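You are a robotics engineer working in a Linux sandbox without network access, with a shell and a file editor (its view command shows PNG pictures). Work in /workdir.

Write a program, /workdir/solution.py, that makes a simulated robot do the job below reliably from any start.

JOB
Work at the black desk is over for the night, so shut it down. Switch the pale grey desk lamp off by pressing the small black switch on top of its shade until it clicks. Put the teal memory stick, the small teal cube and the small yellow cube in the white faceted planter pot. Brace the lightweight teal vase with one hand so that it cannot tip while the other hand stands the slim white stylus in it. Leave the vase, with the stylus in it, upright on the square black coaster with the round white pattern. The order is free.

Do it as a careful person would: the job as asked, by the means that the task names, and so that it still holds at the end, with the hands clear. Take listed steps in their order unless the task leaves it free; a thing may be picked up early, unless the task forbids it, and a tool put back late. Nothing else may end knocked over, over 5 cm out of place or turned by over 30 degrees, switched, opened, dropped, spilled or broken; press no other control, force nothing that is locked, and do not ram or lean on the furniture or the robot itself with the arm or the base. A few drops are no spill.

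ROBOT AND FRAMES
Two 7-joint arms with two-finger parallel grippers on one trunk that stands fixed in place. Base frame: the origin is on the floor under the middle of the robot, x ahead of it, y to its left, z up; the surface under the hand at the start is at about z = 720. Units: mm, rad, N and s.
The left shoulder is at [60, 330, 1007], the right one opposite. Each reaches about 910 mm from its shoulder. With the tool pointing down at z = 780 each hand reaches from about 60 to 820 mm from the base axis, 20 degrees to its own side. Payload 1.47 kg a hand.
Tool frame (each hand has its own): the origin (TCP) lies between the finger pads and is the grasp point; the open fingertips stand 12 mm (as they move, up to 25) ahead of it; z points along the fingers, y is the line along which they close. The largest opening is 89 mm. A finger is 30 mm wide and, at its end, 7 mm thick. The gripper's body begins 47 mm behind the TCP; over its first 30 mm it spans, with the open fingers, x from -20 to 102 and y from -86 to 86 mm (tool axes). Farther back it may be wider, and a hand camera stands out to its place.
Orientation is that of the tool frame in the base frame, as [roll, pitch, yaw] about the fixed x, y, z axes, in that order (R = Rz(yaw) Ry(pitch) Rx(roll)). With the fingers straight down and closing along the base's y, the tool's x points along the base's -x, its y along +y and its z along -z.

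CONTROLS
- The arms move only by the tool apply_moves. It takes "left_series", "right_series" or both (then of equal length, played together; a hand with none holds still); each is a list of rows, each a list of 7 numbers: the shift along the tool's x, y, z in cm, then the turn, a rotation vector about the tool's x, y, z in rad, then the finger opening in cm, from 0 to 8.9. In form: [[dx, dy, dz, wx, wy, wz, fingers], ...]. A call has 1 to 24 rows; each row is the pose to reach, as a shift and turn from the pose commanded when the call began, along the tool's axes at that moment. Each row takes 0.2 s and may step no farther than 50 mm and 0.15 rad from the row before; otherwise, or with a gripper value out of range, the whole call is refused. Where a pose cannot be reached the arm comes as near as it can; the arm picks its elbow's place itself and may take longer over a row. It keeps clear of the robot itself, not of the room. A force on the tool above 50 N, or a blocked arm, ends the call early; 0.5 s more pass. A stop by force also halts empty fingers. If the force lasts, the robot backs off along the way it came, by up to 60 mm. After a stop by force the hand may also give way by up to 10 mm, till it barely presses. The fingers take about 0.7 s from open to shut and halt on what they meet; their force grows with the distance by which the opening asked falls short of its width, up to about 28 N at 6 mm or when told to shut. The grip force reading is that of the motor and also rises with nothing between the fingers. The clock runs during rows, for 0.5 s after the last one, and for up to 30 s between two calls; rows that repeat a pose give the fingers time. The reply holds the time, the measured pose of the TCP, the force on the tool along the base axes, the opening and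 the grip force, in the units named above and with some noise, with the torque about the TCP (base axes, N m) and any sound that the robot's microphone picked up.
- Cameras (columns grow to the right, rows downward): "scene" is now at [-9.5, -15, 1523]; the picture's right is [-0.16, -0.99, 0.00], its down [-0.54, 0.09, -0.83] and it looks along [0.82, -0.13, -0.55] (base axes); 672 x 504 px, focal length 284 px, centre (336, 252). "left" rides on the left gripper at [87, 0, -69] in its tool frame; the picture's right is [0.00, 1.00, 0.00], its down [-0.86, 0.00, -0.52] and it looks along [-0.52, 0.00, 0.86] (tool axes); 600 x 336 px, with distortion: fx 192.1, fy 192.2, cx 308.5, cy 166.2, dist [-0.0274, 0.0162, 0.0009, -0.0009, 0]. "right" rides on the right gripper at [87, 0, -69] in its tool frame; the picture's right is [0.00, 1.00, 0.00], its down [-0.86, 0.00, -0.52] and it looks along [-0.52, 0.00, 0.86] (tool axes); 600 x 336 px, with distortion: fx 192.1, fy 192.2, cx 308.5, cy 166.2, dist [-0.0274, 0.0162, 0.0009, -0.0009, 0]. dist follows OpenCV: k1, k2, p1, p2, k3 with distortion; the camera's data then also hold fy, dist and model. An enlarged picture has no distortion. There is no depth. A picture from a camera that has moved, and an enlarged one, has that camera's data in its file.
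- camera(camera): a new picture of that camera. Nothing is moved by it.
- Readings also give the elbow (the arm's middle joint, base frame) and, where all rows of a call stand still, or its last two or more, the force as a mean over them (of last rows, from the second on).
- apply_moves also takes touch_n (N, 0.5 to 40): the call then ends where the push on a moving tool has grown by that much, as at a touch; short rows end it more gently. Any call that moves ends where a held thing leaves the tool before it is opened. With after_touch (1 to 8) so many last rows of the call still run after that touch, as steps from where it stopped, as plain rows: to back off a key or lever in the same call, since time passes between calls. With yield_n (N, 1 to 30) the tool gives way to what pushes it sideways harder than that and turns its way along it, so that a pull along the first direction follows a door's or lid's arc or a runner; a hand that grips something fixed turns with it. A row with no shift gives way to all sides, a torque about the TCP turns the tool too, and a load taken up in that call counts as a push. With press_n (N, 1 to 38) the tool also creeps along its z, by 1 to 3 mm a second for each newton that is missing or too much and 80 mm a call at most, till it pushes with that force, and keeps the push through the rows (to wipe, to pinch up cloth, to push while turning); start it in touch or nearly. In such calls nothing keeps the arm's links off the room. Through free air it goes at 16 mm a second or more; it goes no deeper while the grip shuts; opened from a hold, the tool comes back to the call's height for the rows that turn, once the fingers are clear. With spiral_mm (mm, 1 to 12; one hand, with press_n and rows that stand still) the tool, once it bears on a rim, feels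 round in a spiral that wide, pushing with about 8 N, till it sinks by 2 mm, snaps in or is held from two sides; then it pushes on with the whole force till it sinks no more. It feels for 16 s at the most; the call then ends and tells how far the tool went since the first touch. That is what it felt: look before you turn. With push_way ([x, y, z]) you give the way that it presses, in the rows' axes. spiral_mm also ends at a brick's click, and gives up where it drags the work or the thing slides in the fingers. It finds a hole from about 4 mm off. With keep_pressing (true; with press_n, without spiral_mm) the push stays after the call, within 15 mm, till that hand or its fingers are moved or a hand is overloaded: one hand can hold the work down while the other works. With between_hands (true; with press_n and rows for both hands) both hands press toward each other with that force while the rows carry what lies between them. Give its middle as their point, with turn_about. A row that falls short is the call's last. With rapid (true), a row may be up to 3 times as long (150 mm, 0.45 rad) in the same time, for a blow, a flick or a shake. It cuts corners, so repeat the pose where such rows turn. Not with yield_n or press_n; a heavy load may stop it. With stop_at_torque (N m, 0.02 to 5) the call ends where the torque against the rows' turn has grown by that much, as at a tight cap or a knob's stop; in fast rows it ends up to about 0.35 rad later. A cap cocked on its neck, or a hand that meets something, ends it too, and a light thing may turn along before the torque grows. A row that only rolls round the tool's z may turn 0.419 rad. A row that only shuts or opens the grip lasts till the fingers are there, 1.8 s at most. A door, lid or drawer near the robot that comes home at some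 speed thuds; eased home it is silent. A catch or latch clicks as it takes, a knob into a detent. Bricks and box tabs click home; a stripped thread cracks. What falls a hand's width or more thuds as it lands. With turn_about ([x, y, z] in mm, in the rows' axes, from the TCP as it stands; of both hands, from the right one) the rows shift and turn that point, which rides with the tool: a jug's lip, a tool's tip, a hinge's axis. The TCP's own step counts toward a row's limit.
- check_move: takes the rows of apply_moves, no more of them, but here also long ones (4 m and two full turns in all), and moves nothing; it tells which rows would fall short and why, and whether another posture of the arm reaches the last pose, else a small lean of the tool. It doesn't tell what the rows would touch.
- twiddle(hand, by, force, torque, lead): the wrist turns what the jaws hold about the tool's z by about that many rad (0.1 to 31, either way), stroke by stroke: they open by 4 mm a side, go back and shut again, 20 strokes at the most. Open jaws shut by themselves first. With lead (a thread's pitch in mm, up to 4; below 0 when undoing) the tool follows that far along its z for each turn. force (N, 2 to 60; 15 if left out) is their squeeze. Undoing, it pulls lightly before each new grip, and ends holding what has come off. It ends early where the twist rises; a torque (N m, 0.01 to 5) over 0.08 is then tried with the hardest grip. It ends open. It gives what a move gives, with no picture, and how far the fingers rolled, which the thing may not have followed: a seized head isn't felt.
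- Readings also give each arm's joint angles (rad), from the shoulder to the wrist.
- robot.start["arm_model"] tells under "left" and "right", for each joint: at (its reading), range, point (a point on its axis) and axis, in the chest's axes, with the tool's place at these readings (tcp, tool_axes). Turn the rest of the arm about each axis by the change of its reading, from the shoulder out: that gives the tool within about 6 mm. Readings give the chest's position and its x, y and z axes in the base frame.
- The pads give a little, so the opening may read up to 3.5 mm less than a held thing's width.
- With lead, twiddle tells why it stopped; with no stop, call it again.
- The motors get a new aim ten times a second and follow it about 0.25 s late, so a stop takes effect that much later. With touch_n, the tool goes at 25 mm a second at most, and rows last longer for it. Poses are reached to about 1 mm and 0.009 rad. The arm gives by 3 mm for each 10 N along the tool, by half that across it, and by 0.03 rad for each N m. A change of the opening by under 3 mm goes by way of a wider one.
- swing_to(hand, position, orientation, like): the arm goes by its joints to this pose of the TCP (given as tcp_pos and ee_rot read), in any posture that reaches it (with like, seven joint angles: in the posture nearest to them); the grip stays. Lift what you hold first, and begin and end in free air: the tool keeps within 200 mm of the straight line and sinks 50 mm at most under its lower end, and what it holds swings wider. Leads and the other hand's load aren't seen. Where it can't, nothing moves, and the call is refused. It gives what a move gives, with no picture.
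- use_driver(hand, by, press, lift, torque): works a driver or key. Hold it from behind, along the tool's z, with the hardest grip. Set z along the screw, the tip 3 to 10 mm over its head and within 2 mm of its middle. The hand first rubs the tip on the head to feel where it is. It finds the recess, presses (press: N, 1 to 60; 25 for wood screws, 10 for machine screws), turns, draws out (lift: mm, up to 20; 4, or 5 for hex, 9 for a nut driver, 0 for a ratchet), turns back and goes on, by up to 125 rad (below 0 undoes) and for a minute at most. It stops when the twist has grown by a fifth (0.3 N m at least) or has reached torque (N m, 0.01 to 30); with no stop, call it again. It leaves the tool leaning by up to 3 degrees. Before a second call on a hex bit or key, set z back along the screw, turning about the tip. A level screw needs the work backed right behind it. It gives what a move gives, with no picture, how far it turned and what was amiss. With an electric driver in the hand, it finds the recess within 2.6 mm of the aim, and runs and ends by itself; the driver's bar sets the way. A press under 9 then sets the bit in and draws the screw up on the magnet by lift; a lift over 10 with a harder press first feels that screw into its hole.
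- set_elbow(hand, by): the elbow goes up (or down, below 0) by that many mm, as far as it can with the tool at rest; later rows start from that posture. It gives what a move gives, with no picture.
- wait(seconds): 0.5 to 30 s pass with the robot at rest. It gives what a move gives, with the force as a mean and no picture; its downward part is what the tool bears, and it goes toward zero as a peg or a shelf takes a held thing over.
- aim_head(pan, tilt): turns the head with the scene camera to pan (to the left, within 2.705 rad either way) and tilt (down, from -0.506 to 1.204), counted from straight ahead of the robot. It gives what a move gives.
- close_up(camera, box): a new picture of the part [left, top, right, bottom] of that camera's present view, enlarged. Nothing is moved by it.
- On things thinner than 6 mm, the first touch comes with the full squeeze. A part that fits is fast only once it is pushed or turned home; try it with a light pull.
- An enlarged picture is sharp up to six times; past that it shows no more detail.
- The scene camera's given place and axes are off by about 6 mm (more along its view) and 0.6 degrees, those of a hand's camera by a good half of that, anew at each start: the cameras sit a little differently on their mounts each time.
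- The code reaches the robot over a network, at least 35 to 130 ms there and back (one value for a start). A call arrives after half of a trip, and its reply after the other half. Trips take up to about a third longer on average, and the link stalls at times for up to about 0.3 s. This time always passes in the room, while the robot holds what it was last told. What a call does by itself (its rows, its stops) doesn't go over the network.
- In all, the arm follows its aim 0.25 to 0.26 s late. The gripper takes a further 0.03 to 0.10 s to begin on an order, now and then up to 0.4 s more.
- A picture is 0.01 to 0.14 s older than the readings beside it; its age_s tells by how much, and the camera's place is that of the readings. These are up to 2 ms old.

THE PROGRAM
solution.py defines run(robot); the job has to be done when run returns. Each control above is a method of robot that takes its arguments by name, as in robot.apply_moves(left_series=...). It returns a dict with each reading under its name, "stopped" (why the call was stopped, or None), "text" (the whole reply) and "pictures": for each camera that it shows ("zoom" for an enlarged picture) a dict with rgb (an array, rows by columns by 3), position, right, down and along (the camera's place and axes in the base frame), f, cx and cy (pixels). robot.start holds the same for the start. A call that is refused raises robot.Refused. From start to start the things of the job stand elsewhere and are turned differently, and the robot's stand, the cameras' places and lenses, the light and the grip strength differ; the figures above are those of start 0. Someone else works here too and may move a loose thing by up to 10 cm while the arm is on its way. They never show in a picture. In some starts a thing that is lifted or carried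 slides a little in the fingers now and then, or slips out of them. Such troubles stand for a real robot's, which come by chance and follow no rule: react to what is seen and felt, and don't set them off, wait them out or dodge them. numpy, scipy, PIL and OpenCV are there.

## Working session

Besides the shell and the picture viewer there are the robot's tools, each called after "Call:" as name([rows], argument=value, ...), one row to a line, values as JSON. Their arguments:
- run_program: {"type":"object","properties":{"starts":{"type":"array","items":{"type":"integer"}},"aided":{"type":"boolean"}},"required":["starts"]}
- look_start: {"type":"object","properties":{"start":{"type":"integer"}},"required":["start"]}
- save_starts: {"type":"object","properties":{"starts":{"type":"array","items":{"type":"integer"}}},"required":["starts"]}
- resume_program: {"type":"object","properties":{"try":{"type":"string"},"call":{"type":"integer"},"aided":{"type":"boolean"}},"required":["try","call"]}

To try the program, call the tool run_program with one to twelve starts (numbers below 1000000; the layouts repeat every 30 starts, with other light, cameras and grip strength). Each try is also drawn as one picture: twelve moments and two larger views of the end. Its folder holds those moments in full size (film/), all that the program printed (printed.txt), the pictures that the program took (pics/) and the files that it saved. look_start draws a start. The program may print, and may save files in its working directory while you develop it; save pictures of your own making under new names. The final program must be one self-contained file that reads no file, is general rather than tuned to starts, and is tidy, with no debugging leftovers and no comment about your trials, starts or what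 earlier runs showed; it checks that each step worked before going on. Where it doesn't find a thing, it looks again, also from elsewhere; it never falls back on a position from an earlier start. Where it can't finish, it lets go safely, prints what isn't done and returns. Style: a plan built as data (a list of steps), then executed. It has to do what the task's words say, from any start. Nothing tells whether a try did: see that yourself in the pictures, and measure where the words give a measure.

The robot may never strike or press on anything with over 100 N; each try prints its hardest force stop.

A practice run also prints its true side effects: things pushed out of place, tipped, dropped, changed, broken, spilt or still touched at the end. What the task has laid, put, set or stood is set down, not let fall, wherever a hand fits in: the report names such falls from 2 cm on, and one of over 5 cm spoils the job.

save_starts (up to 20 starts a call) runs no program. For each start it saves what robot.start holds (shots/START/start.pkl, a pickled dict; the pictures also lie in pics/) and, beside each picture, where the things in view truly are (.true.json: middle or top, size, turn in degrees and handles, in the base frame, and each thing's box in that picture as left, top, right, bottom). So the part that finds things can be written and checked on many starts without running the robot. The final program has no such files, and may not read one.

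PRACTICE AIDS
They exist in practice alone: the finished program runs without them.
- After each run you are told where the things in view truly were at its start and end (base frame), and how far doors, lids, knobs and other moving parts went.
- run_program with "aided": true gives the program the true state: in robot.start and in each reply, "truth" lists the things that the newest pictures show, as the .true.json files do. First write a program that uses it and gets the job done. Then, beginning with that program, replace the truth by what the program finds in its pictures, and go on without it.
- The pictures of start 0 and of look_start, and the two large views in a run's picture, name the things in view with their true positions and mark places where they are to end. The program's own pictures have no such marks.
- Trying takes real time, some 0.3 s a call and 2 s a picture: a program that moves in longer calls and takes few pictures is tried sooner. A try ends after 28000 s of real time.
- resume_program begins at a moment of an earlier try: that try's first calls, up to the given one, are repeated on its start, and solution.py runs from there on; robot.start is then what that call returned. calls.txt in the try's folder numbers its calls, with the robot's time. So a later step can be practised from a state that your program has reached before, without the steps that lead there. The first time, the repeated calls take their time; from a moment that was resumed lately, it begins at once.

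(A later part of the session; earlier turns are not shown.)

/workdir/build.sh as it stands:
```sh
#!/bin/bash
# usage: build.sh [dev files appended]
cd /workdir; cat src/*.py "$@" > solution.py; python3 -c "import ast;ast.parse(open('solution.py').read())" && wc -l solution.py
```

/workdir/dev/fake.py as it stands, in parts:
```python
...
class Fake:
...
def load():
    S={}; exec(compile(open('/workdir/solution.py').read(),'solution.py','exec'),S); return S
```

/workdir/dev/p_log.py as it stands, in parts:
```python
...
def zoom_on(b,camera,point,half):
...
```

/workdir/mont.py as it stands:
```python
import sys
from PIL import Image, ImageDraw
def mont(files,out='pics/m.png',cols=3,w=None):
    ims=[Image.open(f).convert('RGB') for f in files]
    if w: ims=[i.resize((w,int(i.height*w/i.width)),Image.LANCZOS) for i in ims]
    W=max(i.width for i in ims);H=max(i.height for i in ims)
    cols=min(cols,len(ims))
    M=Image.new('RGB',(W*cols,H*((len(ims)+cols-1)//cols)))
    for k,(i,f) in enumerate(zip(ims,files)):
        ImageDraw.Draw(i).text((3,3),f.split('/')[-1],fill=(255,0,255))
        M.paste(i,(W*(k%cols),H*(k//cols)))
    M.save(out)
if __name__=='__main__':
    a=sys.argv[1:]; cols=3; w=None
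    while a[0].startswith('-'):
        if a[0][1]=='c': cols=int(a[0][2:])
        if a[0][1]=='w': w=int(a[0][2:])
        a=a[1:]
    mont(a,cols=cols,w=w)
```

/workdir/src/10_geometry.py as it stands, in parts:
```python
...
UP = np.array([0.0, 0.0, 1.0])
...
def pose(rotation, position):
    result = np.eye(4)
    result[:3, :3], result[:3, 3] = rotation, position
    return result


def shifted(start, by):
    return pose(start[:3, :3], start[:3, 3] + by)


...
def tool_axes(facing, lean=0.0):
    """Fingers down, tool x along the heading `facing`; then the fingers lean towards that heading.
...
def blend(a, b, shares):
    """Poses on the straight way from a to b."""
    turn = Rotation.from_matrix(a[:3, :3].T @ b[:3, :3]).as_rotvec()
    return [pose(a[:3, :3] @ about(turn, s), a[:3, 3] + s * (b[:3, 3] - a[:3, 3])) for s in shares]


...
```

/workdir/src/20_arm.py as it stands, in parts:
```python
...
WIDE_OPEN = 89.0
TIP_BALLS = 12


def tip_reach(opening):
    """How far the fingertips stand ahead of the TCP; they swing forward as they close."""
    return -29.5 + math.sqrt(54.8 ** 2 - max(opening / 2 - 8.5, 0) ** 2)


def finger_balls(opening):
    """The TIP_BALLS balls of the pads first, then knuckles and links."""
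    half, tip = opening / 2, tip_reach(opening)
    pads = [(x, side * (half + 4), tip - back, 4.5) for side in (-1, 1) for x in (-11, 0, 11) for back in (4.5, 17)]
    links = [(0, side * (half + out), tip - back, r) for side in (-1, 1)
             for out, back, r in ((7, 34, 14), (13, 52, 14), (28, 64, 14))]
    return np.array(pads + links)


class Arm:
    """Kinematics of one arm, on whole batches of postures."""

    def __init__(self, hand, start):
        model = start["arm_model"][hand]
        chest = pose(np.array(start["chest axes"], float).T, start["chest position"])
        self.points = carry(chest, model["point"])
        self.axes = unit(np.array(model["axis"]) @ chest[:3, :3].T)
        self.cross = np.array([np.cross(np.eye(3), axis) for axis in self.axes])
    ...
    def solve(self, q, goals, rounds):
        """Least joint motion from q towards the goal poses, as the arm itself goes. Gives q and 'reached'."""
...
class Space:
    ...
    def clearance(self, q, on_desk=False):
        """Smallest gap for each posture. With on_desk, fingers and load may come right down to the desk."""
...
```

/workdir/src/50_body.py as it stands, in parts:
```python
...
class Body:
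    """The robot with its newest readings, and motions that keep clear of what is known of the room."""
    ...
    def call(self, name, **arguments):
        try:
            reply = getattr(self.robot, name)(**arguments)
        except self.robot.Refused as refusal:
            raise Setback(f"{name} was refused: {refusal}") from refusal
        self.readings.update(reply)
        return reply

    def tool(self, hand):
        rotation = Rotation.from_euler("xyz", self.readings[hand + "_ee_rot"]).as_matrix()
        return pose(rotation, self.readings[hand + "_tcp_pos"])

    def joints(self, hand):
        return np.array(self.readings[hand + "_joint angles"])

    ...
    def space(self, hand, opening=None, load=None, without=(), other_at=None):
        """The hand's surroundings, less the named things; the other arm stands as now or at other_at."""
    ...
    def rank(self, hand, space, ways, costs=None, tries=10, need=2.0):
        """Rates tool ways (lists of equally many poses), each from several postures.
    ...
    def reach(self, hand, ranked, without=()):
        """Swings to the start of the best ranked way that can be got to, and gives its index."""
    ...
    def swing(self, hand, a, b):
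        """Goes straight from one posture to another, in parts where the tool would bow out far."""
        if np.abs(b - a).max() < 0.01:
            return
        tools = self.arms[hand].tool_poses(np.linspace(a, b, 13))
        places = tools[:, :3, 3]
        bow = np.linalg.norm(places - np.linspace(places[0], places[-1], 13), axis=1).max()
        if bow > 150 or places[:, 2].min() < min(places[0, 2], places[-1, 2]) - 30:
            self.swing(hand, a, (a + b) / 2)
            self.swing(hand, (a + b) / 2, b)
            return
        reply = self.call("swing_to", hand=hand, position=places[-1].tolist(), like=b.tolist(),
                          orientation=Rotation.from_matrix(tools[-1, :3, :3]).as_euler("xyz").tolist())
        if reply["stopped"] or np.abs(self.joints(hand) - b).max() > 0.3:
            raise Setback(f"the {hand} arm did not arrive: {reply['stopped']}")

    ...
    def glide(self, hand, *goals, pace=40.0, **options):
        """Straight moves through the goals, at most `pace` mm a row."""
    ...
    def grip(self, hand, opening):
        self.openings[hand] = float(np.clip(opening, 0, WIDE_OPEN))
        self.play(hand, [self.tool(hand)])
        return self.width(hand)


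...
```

View /workdir/pics/m.png

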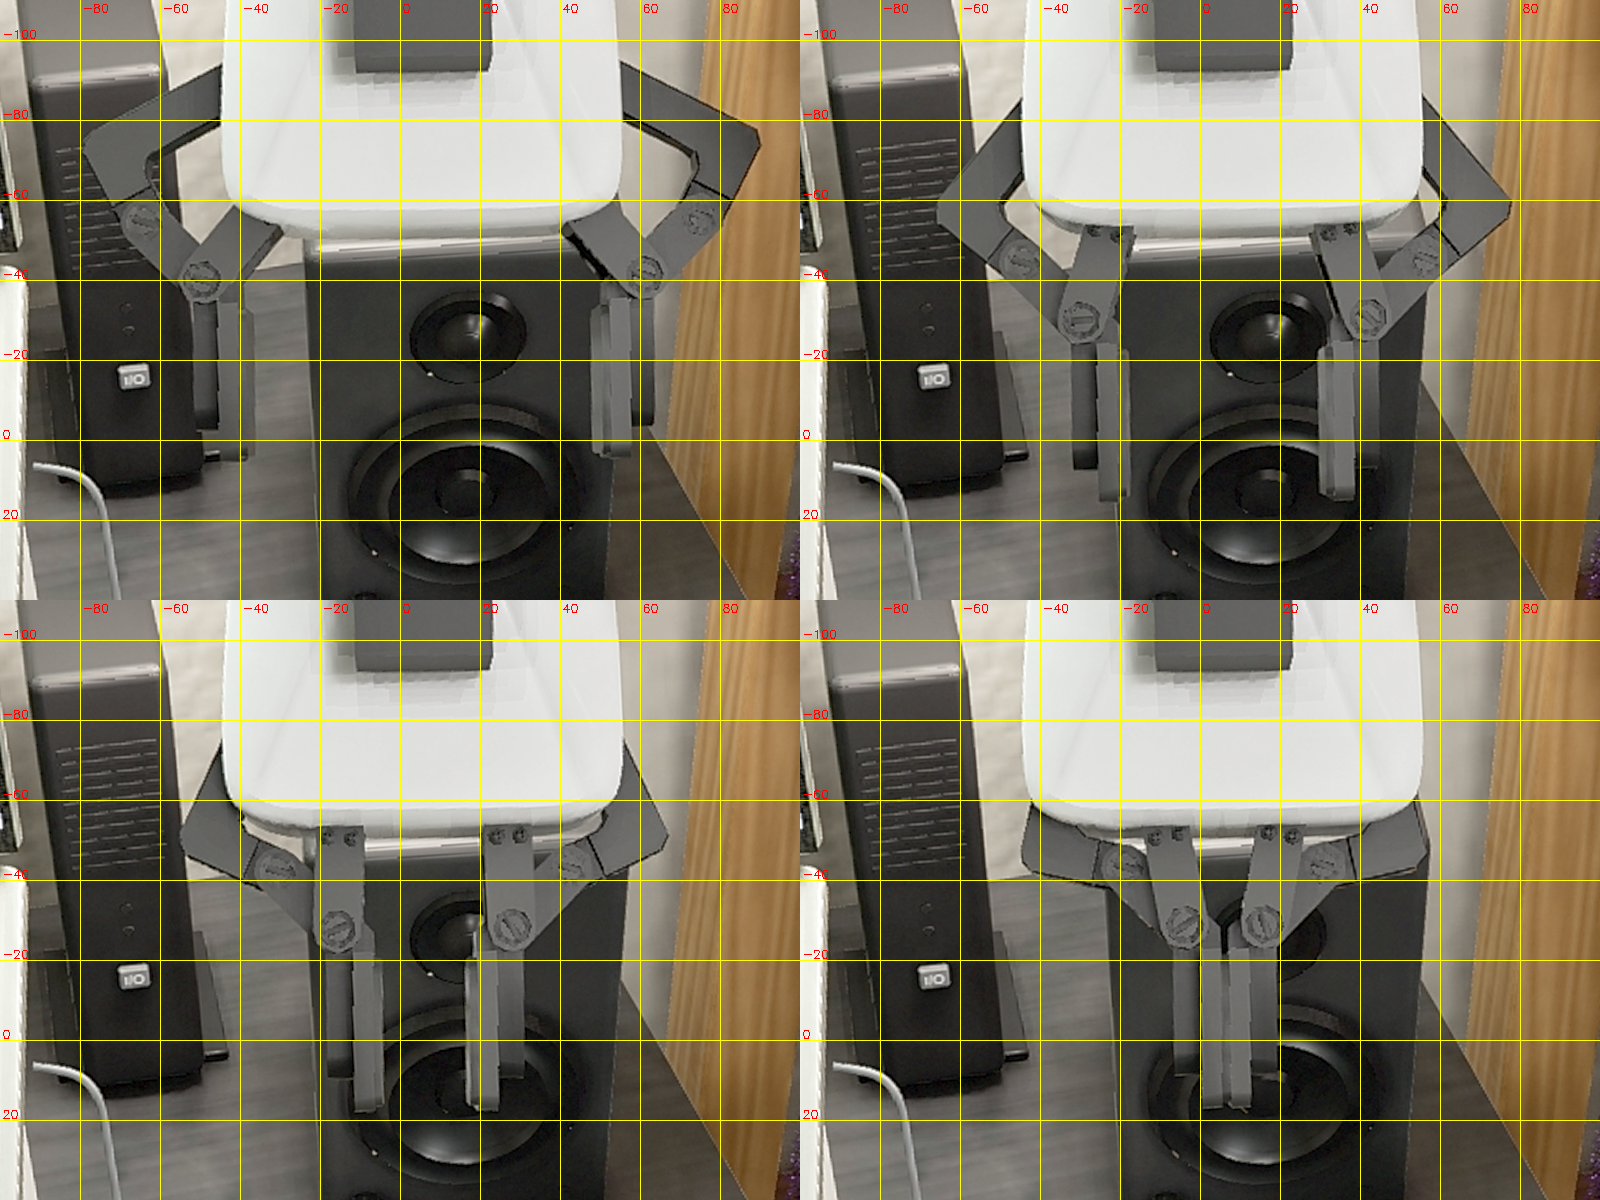

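```bash
cd /workdir; python3 - <<'E'
import re
s=open('src/20_arm.py').read()
a=s.index('def finger_balls'); b=s.index('class Arm:')
s=s[:a]+'''def finger_balls(opening):
    """Balls round both fingers and their links, in the tool frame."""
    half, tip = opening / 2, tip_reach(opening)
    one = [(x, half + 3.5, tip - back, 4) for x in (-11, 0, 11) for back in (4, 18)]
    one += [(0, half + 6, tip - 17, 8), (0, half + 3, tip - 34, 12), (0, half + 10, tip - 52, 13),
            (0, half + 26, tip - 64, 12), (0, half + 37, tip - 74, 12)]
    return np.vstack([one, np.array(one) * (1, -1, 1, 1)])


'''+s[b:]
s=s.replace('TIP_BALLS = 12\n','')
open('src/20_arm.py','w').write(s)
s=open('src/50_body.py').read()
s=s.replace('''        if reply["stopped"] or np.abs(self.joints(hand) - b).max() > 0.3:''','''        print('     asked',np.round(b,2).tolist())
        if reply["stopped"]:''')
open('src/50_body.py','w').write(s)
E
cat > dev/p1.py <<'E'

def run(robot):
    b=Body(robot); b.desk_frame=pose(np.eye(3),[280,-395,0])
    def go(hand,T,without=()):
        r=b.rank(hand,b.space(hand,without=without),[[T]],tries=60); print(len(r)); b.reach(hand,r,without)
    def line(hand,T):
        q=b.joints(hand)[None]; sp=b.space(hand); g=99
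        for P in blend(b.tool(hand),T,np.linspace(0,1,30)): q,ok=b.arms[hand].solve(q,P,3); g=min(g,sp.clearance(q)[0])
        print('     predicted',np.round(q[0],2).tolist(),ok,g)
        if g>5 and ok[0]: b.glide(hand,T,pace=45)
    rad=math.radians
    line('left',pose(tool_axes(rad(-130),rad(70)),[380,300,1300])); b.call('camera',camera='left')
    line('left',pose(tool_axes(rad(-110),rad(45)),[400,150,1000])); b.call('camera',camera='left')
    line('left',pose(tool_axes(rad(180),0),[327,330,1229]))
    # null-space swings
    for k in (0.3,-0.6,0.3):
        arm=b.arms['left'];q=b.joints('left');T=b.tool('left');q2=q.copy();q2[2]+=k*2
        q2,ok=arm.solve(q2[None],shifted(T,[0,0,10]),30); b.swing('left',q,q2[0])
    S=np.array([745,-247,1427.])
    line('right',pose(tool_axes(rad(100),0),[380,-250,1300]))
    line('right',pose(tool_axes(rad(10),rad(30)),[480,-250,1400]))
    for k,(d,az,lean) in enumerate(((150,0,75),(60,5,70))):
        R=tool_axes(rad(az),rad(lean))
        line('right',pose(R,S-R[:,2]*d+UP*10))
        zoom_on(b,'right',S,100)
        b.call('close_up',camera='right',box=[150,140,470,320])
        print([t for t in b.readings.get('truth',[]) if 'lamp' in t['name']])
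    b.call('camera',camera='scene')
    b.grip('right',0); b.call('camera',camera='right'); b.call('close_up',camera='right',box=[210,130,410,242])
E
./build.sh dev/p_log.py dev/p1.py; cd /tmp; time python3 - <<'E' | cut -c1-200
import sys; sys.path.insert(0,'/workdir/dev')
from fake import *
S=load(); S['zoom_on']=lambda *a:None; S['run'](Fake(0,S,False))
E
```

```text
510 solution.py
     predicted [1.81, -0.7, -1.52, 1.26, 0.6, 2.24, -1.5] [ True] 64.77095031738281
  [1] t=0.0 (0s) apply_moves left rows=12 tcp=[380.2, 300.3, 1299.8] F=[-0.5, 0.5, 0.9] w=89.0 g=0.1 q=[1.81, -0.68, -1.54, 1.26, 0.62, 2.25, -1.52]  
  [2] camera left 
     predicted [1.19, -0.41, -1.0, 2.32, 0.47, 1.19, -1.88] [ True] 82.01615905761719
  [3] t=0.0 (0s) apply_moves left rows=8 tcp=[400.0, 150.0, 1000.0] F=[-0.5, 0.5, 0.9] w=89.0 g=0.1 q=[1.15, -0.39, -0.97, 2.32, 0.49, 1.2, -1.9]  
  [4] camera left 
     predicted [1.17, -0.74, -0.53, 1.72, -0.4, 2.05, -2.57] [ True] 97.30648803710938
  [5] t=0.0 (0s) apply_moves left rows=11 tcp=[327.0, 330.0, 1229.0] F=[-0.5, 0.5, 0.9] w=89.0 g=0.1 q=[1.18, -0.75, -0.53, 1.72, -0.4, 2.06, -2.56]  
  [6] t=0.0 (0s) swing_to left rows=0 tcp=[327.0, 330.0, 1239.0] F=[-0.5, 0.5, 0.9] w=89.0 g=0.1 q=[1.13, -0.7, -0.52, 1.68, -0.37, 2.06, -2.61]  
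     asked [1.13, -0.7, -0.52, 1.68, -0.37, 2.06, -2.61]
  [7] t=0.0 (0s) swing_to left rows=0 tcp=[327.0, 330.0, 1249.0] F=[-0.5, 0.5, 0.9] w=89.0 g=0.1 q=[0.79, -0.58, -0.4, 1.65, -0.24, 2.02, -2.8]  
     asked [0.79, -0.58, -0.4, 1.65, -0.24, 2.02, -2.8]
  [8] t=0.0 (0s) swing_to left rows=0 tcp=[327.0, 330.0, 1259.0] F=[-0.5, 0.5, 0.9] w=89.0 g=0.1 q=[0.67, -0.53, -0.35, 1.6, -0.2, 2.04, -2.87]  
     asked [0.67, -0.53, -0.35, 1.6, -0.2, 2.04, -2.87]
     predicted [0.78, -0.2, -0.4, 1.21, -0.09, 2.11, -1.41] [ True] 97.75553894042969
  [9] t=0.0 (0s) apply_moves right rows=11 tcp=[379.6, -250.1, 1300.4] F=[-0.2, 0.6, -0.4] w=89.0 g=0.1 q=[0.77, -0.2, -0.4, 1.21, -0.09, 2.11, -1.41]  
     predicted [0.6, -0.13, -0.32, 1.03, -0.09, 1.71, 0.06] [ True] 99
  [10] t=0.0 (0s) apply_moves right rows=13 tcp=[480.0, -250.0, 1400.0] F=[-0.2, 0.6, -0.4] w=89.0 g=0.1 q=[0.6, -0.13, -0.32, 1.03, -0.09, 1.71, 0.06]  
     predicted [0.49, -0.25, -0.23, 1.53, -0.5, 0.6, 0.44] [ True] 99
  [11] t=0.0 (0s) apply_moves right rows=7 tcp=[600.1, -247.0, 1475.8] F=[-0.2, 0.6, -0.4] w=89.0 g=0.1 q=[0.49, -0.25, -0.23, 1.53, -0.5, 0.6, 0.44]  
  [12] close_up right 
[]
     predicted [0.5, 0.07, -0.39, 1.21, -0.02, 0.65, 0.04] [ True] 33.43539824652965
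  [13] t=0.0 (0s) apply_moves right rows=3 tcp=[688.8, -251.9, 1457.5] F=[-0.2, 0.6, -0.4] w=89.0 g=0.1 q=[0.53, 0.07, -0.43, 1.21, -0.01, 0.65, 0.04]  
  [14] close_up right 
[]
  [15] camera scene 
  [16] t=0.0 (0s) apply_moves right rows=1 tcp=[688.8, -251.9, 1457.5] F=[-0.2, 0.6, -0.4] w=0.0 g=0.1 q=[0.53, 0.07, -0.43, 1.21, -0.01, 0.65, 0.04]  
  [17] camera right 
  [18] close_up right 
real	0m2.596s
user	0m2.547s
sys	0m0.149s
```

```bash
cd /workdir; python3 - <<'E'
s=open('dev/p1.py').read()
s=s.replace("""for k in (0.3,-0.6,0.3):
        arm=b.arms['left'];q=b.joints('left');T=b.tool('left');q2=q.copy();q2[2]+=k*2
        q2,ok=arm.solve(q2[None],shifted(T,[0,0,10]),30); b.swing('left',q,q2[0])""","""for k in (0.5,0.5,-0.9):
        arm=b.arms['left'];q=b.joints('left');T=b.tool('left');q2=q.copy()[None]
        for i in range(20):
            q2[0,0]+=k/10; q2,ok=arm.solve(q2,shifted(T,[0,0,10]),5)
        b.swing('left',q,q2[0])""")
open('dev/p1.py','w').write(s)
E
./build.sh dev/p_log.py dev/p1.py; cd /tmp; time python3 - <<'E' | grep asked
import sys; sys.path.insert(0,'/workdir/dev')
from fake import *
S=load(); S['zoom_on']=lambda *a:None; S['run'](Fake(0,S,False))
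E
```

```text
512 solution.py
     asked [1.68, -0.94, -0.56, 1.63, -0.6, 2.27, -2.23]
     asked [2.11, -1.1, -0.45, 1.52, -0.75, 2.53, -1.91]
     asked [1.3, -0.71, -0.56, 1.57, -0.43, 2.16, -2.53]
real	0m2.463s
user	0m2.400s
sys	0m0.197s
```

Call:
run_program(starts=[0], aided=true)

```text
start 0: the program ran to its end; ended at 27 s after 22 calls; force stops 0; side effects: none; picture: runs/005_start0/film.png
truly, at the start (base frame, mm): memory stick middle [425.0, -111.0, 724.0], turned -102.0 degrees; printed planter middle [654.0, -98.0, 752.0], turned 104.0 degrees; test cube middle [302.0, -164.0, 731.0], turned -117.0 degrees; test cube middle [539.0, -99.0, 731.0], turned -95.0 degrees; printed vase middle [551.0, -315.0, 780.0], turned -164.0 degrees; stylus middle [407.0, -230.0, 724.0], turned 81.0 degrees; coaster middle [640.0, -210.0, 722.0], turned -90.0 degrees; nozzle box middle [398.0, -575.0, 1074.0], turned -86.0 degrees; masking tape roll middle [525.0, -615.0, 1080.0], turned -90.0 degrees
truly, at the end (base frame, mm): desk lamp switch middle [751.0, -247.0, 1421.0], slid to -0.0 (shut 0.0, open 2.0); memory stick middle [425.0, -111.0, 724.0], turned -102.0 degrees; printed planter middle [654.0, -98.0, 752.0], turned 104.0 degrees; test cube middle [302.0, -164.0, 731.0], turned -117.0 degrees; test cube middle [539.0, -99.0, 731.0], turned -95.0 degrees; printed vase middle [551.0, -315.0, 780.0], turned -164.0 degrees; stylus middle [407.0, -230.0, 724.0], turned 81.0 degrees; coaster middle [640.0, -210.0, 722.0], turned -90.0 degrees; desk lamp head middle [798.0, -219.0, 1303.0], turned to 28.0 degrees (shut -25.0, open 30.0); desk lamp arm middle [966.0, -332.0, 1249.0], turned to -25.0 degrees (shut -40.0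, open 10.0); filament printer print head middle [759.0, -595.0, 1331.0], slid to 0.2 (shut 0.0, open 200.0)
truly, parts that move: laptop lid turns from 0 (shut) to 130 (open) degrees: 113 at the start, 113 to 113 on the way, 113 at the end; laptop power button slides from 0 (shut) to 2 (open) mm: -0 at the start, -0 to -0 on the way, -0 at the end; desk lamp head turns from -25 (shut) to 30 (open) degrees: 28 at the start, 28 to 28 on the way, 28 at the end; filament printer print head slides from 0 (shut) to 200 (open) mm: 0.2 at the start, 0.2 to 0.2 on the way, 0.2 at the end; desk lamp switch slides from 0 (shut) to 2 (open) mm: -0 at the start, -0 to -0 on the way, -0 at the end; desk lamp arm turns from -40 (shut) to 10 (open) degrees: -25 at the start, -25 to -25 on the way, -25 at the end
.11, -1.41] [ True] 97.73551940917969
  [9] t=16.3 (6s) apply_moves right rows=11 tcp=[379.4, -250.2, 1299.9] F=[-0.3, -0.5, 0.2] w=89.2 g=0.1 q=[0.76, -0.2, -0.38, 1.21, -0.09, 2.11, -1.41]  
     predicted [0.59, -0.13, -0.31, 1.03, -0.09, 1.71, 0.06] [ True] 99
  [10] t=19.8 (6s) apply_moves right rows=13 tcp=[480.0, -250.2, 1399.5] F=[0.3, -0.1, -0.4] w=89.2 g=0.0 q=[0.55, -0.14, -0.29, 1.04, -0.08, 1.7, 0.06]  
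     predicted [0.45, -0.25, -0.19, 1.53, -0.48, 0.59, 0.43] [ True] 99
  [11] t=21.9 (4s) apply_moves right rows=7 tcp=[600.5, -246.5, 1475.1] F=[-0.2, 0.0, 0.7] w=89.2 g=0.1 q=[0.5, -0.25, -0.24, 1.53, -0.5, 0.6, 0.44]  
  [12] camera right 
  [13] close_up right 
  [14] close_up right 
[{'name': 'desk lamp switch', 'centre': [751.0, -247.0, 1421.0], 'handles': [[750.0, -247.0, 1423.0]], 'moves': 'slides', 'axis': [0.36, 0.21, -0.91], 'now': -0.0, 'shut_open': [0.0, 2.0]}, {'name': 'desk lamp head', 'centre': [798.0, -219.0, 1303.0], 'handles': [[766.0, -238.0, 1383.0]], 'moves': 'turns', 'axis': [-0.42, -0.91, 0.0], 'pivot': [802.0, -277.0, 1405.0], 'now': 28.0, 'shut_open': [-25.0, 30.0]}, {'name': 'desk lamp arm', 'centre': [966.0, -332.0, 1249.0], 'handles': [[929.0, -320.0, 1290.0]], 'moves': 'turns', 'axis': [0.0, 0.0, 1.0], 'pivot': [1055.0, -362.0, 1175.0], 'now': -25.0, 'shut_open': [-40.0, 10.0]}]
     predicted [0.5, 0.07, -0.4, 1.21, -0.01, 0.65, 0.04] [ True] 33.54649660342751
  [15] t=24.3 (4s) apply_moves right rows=3 tcp=[688.0, -250.3, 1459.6] F=[-0.1, 0.6, -0.1] w=89.2 g=0.1 q=[0.5, 0.07, -0.39, 1.2, -0.02, 0.65, 0.04]  
  [16] camera right 
  [17] close_up right 
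  [18] close_up right 
[{'name': 'desk lamp switch', 'centre': [751.0, -247.0, 1421.0], 'handles': [[750.0, -247.0, 1423.0]], 'moves': 'slides', 'axis': [0.36, 0.21, -0.91], 'now': -0.0, 'shut_open': [0.0, 2.0]}, {'name': 'desk lamp head', 'centre': [798.0, -219.0, 1303.0], 'handles': [[766.0, -238.0, 1383.0]], 'moves': 'turns', 'axis': [-0.42, -0.91, 0.0], 'pivot': [802.0, -277.0, 1405.0], 'now': 28.0, 'shut_open': [-25.0, 30.0]}, {'name': 'desk lamp arm', 'centre': [966.0, -332.0, 1249.0], 'handles': [[929.0, -320.0, 1290.0]], 'moves': 'turns', 'axis': [0.0, 0.0, 1.0], 'pivot': [1055.0, -362.0, 1175.0], 'now': -25.0, 'shut_open': [-40.0, 10.0]}]
  [19] camera scene 
  [20] t=26.9 (5s) apply_moves right rows=1 tcp=[689.0, -251.4, 1458.8] F=[-0.14, -0.11, -0.01] w=0.1 g=22.2 q=[0.5, 0.07, -0.39, 1.2, -0.02, 0.65, 0.04]  
  [21] camera right 
  [22] close_up right
```

```bash
cd /workdir; R=$(ls -d runs/* | tail -1); cat $R/printed.txt | sed 's/F=.*q=/q=/'; ls $R/pics/*.png
```

```text
     predicted [1.81, -0.7, -1.52, 1.26, 0.6, 2.24, -1.5] [ True] 64.77095031738281
  [1] t=3.2 (4s) apply_moves left rows=12 tcp=[379.9, 300.4, 1300.1] q=[1.81, -0.71, -1.51, 1.26, 0.6, 2.24, -1.49]  
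  [2] camera left 
     predicted [1.23, -0.44, -1.03, 2.32, 0.44, 1.18, -1.86] [ True] 84.2933349609375
  [3] t=5.8 (4s) apply_moves left rows=8 tcp=[399.0, 149.9, 1001.5] q=[1.2, -0.44, -1.0, 2.33, 0.45, 1.18, -1.86]  
  [4] camera left 
     predicted [1.21, -0.76, -0.54, 1.72, -0.41, 2.07, -2.54] [ True] 97.07612609863281
  [5] t=8.9 (7s) apply_moves left rows=11 tcp=[328.6, 329.4, 1227.3] q=[1.21, -0.76, -0.54, 1.73, -0.41, 2.06, -2.54]  
  [6] t=10.3 (3s) swing_to left rows=0 tcp=[328.9, 329.4, 1237.6] q=[1.67, -0.94, -0.57, 1.64, -0.6, 2.26, -2.24]  
     asked [1.71, -0.96, -0.56, 1.63, -0.61, 2.28, -2.21]
  [7] t=11.6 (3s) swing_to left rows=0 tcp=[328.9, 328.7, 1247.8] q=[2.04, -1.08, -0.48, 1.54, -0.74, 2.48, -1.96]  
     asked [2.09, -1.1, -0.46, 1.53, -0.75, 2.52, -1.92]
  [8] t=13.4 (4s) swing_to left rows=0 tcp=[328.5, 329.0, 1257.9] q=[1.2, -0.67, -0.54, 1.58, -0.38, 2.12, -2.59]  
     asked [1.21, -0.68, -0.55, 1.59, -0.39, 2.12, -2.58]
     predicted [0.78, -0.2, -0.4, 1.21, -0.09, 2.11, -1.41] [ True] 97.73551940917969
  [9] t=16.3 (6s) apply_moves right rows=11 tcp=[379.4, -250.2, 1299.9] q=[0.76, -0.2, -0.38, 1.21, -0.09, 2.11, -1.41]  
     predicted [0.59, -0.13, -0.31, 1.03, -0.09, 1.71, 0.06] [ True] 99
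  [10] t=19.8 (6s) apply_moves right rows=13 tcp=[480.0, -250.2, 1399.5] q=[0.55, -0.14, -0.29, 1.04, -0.08, 1.7, 0.06]  
     predicted [0.45, -0.25, -0.19, 1.53, -0.48, 0.59, 0.43] [ True] 99
  [11] t=21.9 (4s) apply_moves right rows=7 tcp=[600.5, -246.5, 1475.1] q=[0.5, -0.25, -0.24, 1.53, -0.5, 0.6, 0.44]  
  [12] camera right 
  [13] close_up right 
  [14] close_up right 
[{'name': 'desk lamp switch', 'centre': [751.0, -247.0, 1421.0], 'handles': [[750.0, -247.0, 1423.0]], 'moves': 'slides', 'axis': [0.36, 0.21, -0.91], 'now': -0.0, 'shut_open': [0.0, 2.0]}, {'name': 'desk lamp head', 'centre': [798.0, -219.0, 1303.0], 'handles': [[766.0, -238.0, 1383.0]], 'moves': 'turns', 'axis': [-0.42, -0.91, 0.0], 'pivot': [802.0, -277.0, 1405.0], 'now': 28.0, 'shut_open': [-25.0, 30.0]}, {'name': 'desk lamp arm', 'centre': [966.0, -332.0, 1249.0], 'handles': [[929.0, -320.0, 1290.0]], 'moves': 'turns', 'axis': [0.0, 0.0, 1.0], 'pivot': [1055.0, -362.0, 1175.0], 'now': -25.0, 'shut_open': [-40.0, 10.0]}]
     predicted [0.5, 0.07, -0.4, 1.21, -0.01, 0.65, 0.04] [ True] 33.54649660342751
  [15] t=24.3 (4s) apply_moves right rows=3 tcp=[688.0, -250.3, 1459.6] q=[0.5, 0.07, -0.39, 1.2, -0.02, 0.65, 0.04]  
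  [16] camera right 
  [17] close_up right 
  [18] close_up right 
[{'name': 'desk lamp switch', 'centre': [751.0, -247.0, 1421.0], 'handles': [[750.0, -247.0, 1423.0]], 'moves': 'slides', 'axis': [0.36, 0.21, -0.91], 'now': -0.0, 'shut_open': [0.0, 2.0]}, {'name': 'desk lamp head', 'centre': [798.0, -219.0, 1303.0], 'handles': [[766.0, -238.0, 1383.0]], 'moves': 'turns', 'axis': [-0.42, -0.91, 0.0], 'pivot': [802.0, -277.0, 1405.0], 'now': 28.0, 'shut_open': [-25.0, 30.0]}, {'name': 'desk lamp arm', 'centre': [966.0, -332.0, 1249.0], 'handles': [[929.0, -320.0, 1290.0]], 'moves': 'turns', 'axis': [0.0, 0.0, 1.0], 'pivot': [1055.0, -362.0, 1175.0], 'now': -25.0, 'shut_open': [-40.0, 10.0]}]
  [19] camera scene 
  [20] t=26.9 (5s) apply_moves right rows=1 tcp=[689.0, -251.4, 1458.8] q=[0.5, 0.07, -0.39, 1.2, -0.02, 0.65, 0.04]  
  [21] camera right 
  [22] close_up right 
runs/005_start0/pics/000_left.png
runs/005_start0/pics/000_right.png
runs/005_start0/pics/000_scene.png
runs/005_start0/pics/002_left.png
runs/005_start0/pics/005_left.png
runs/005_start0/pics/015_right.png
runs/005_start0/pics/016_zoom.png
runs/005_start0/pics/017_zoom.png
runs/005_start0/pics/019_right.png
runs/005_start0/pics/020_zoom.png
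runs/005_start0/pics/021_zoom.png
runs/005_start0/pics/022_scene.png
runs/005_start0/pics/024_right.png
runs/005_start0/pics/025_zoom.png
```

```bash
cd /workdir; P=runs/005_start0/pics; python3 mont.py $P/002_left.png $P/005_left.png $P/015_right.png $P/016_zoom.png $P/017_zoom.png $P/019_right.png $P/020_zoom.png $P/021_zoom.png $P/025_zoom.png
```

```text
(no output)
```

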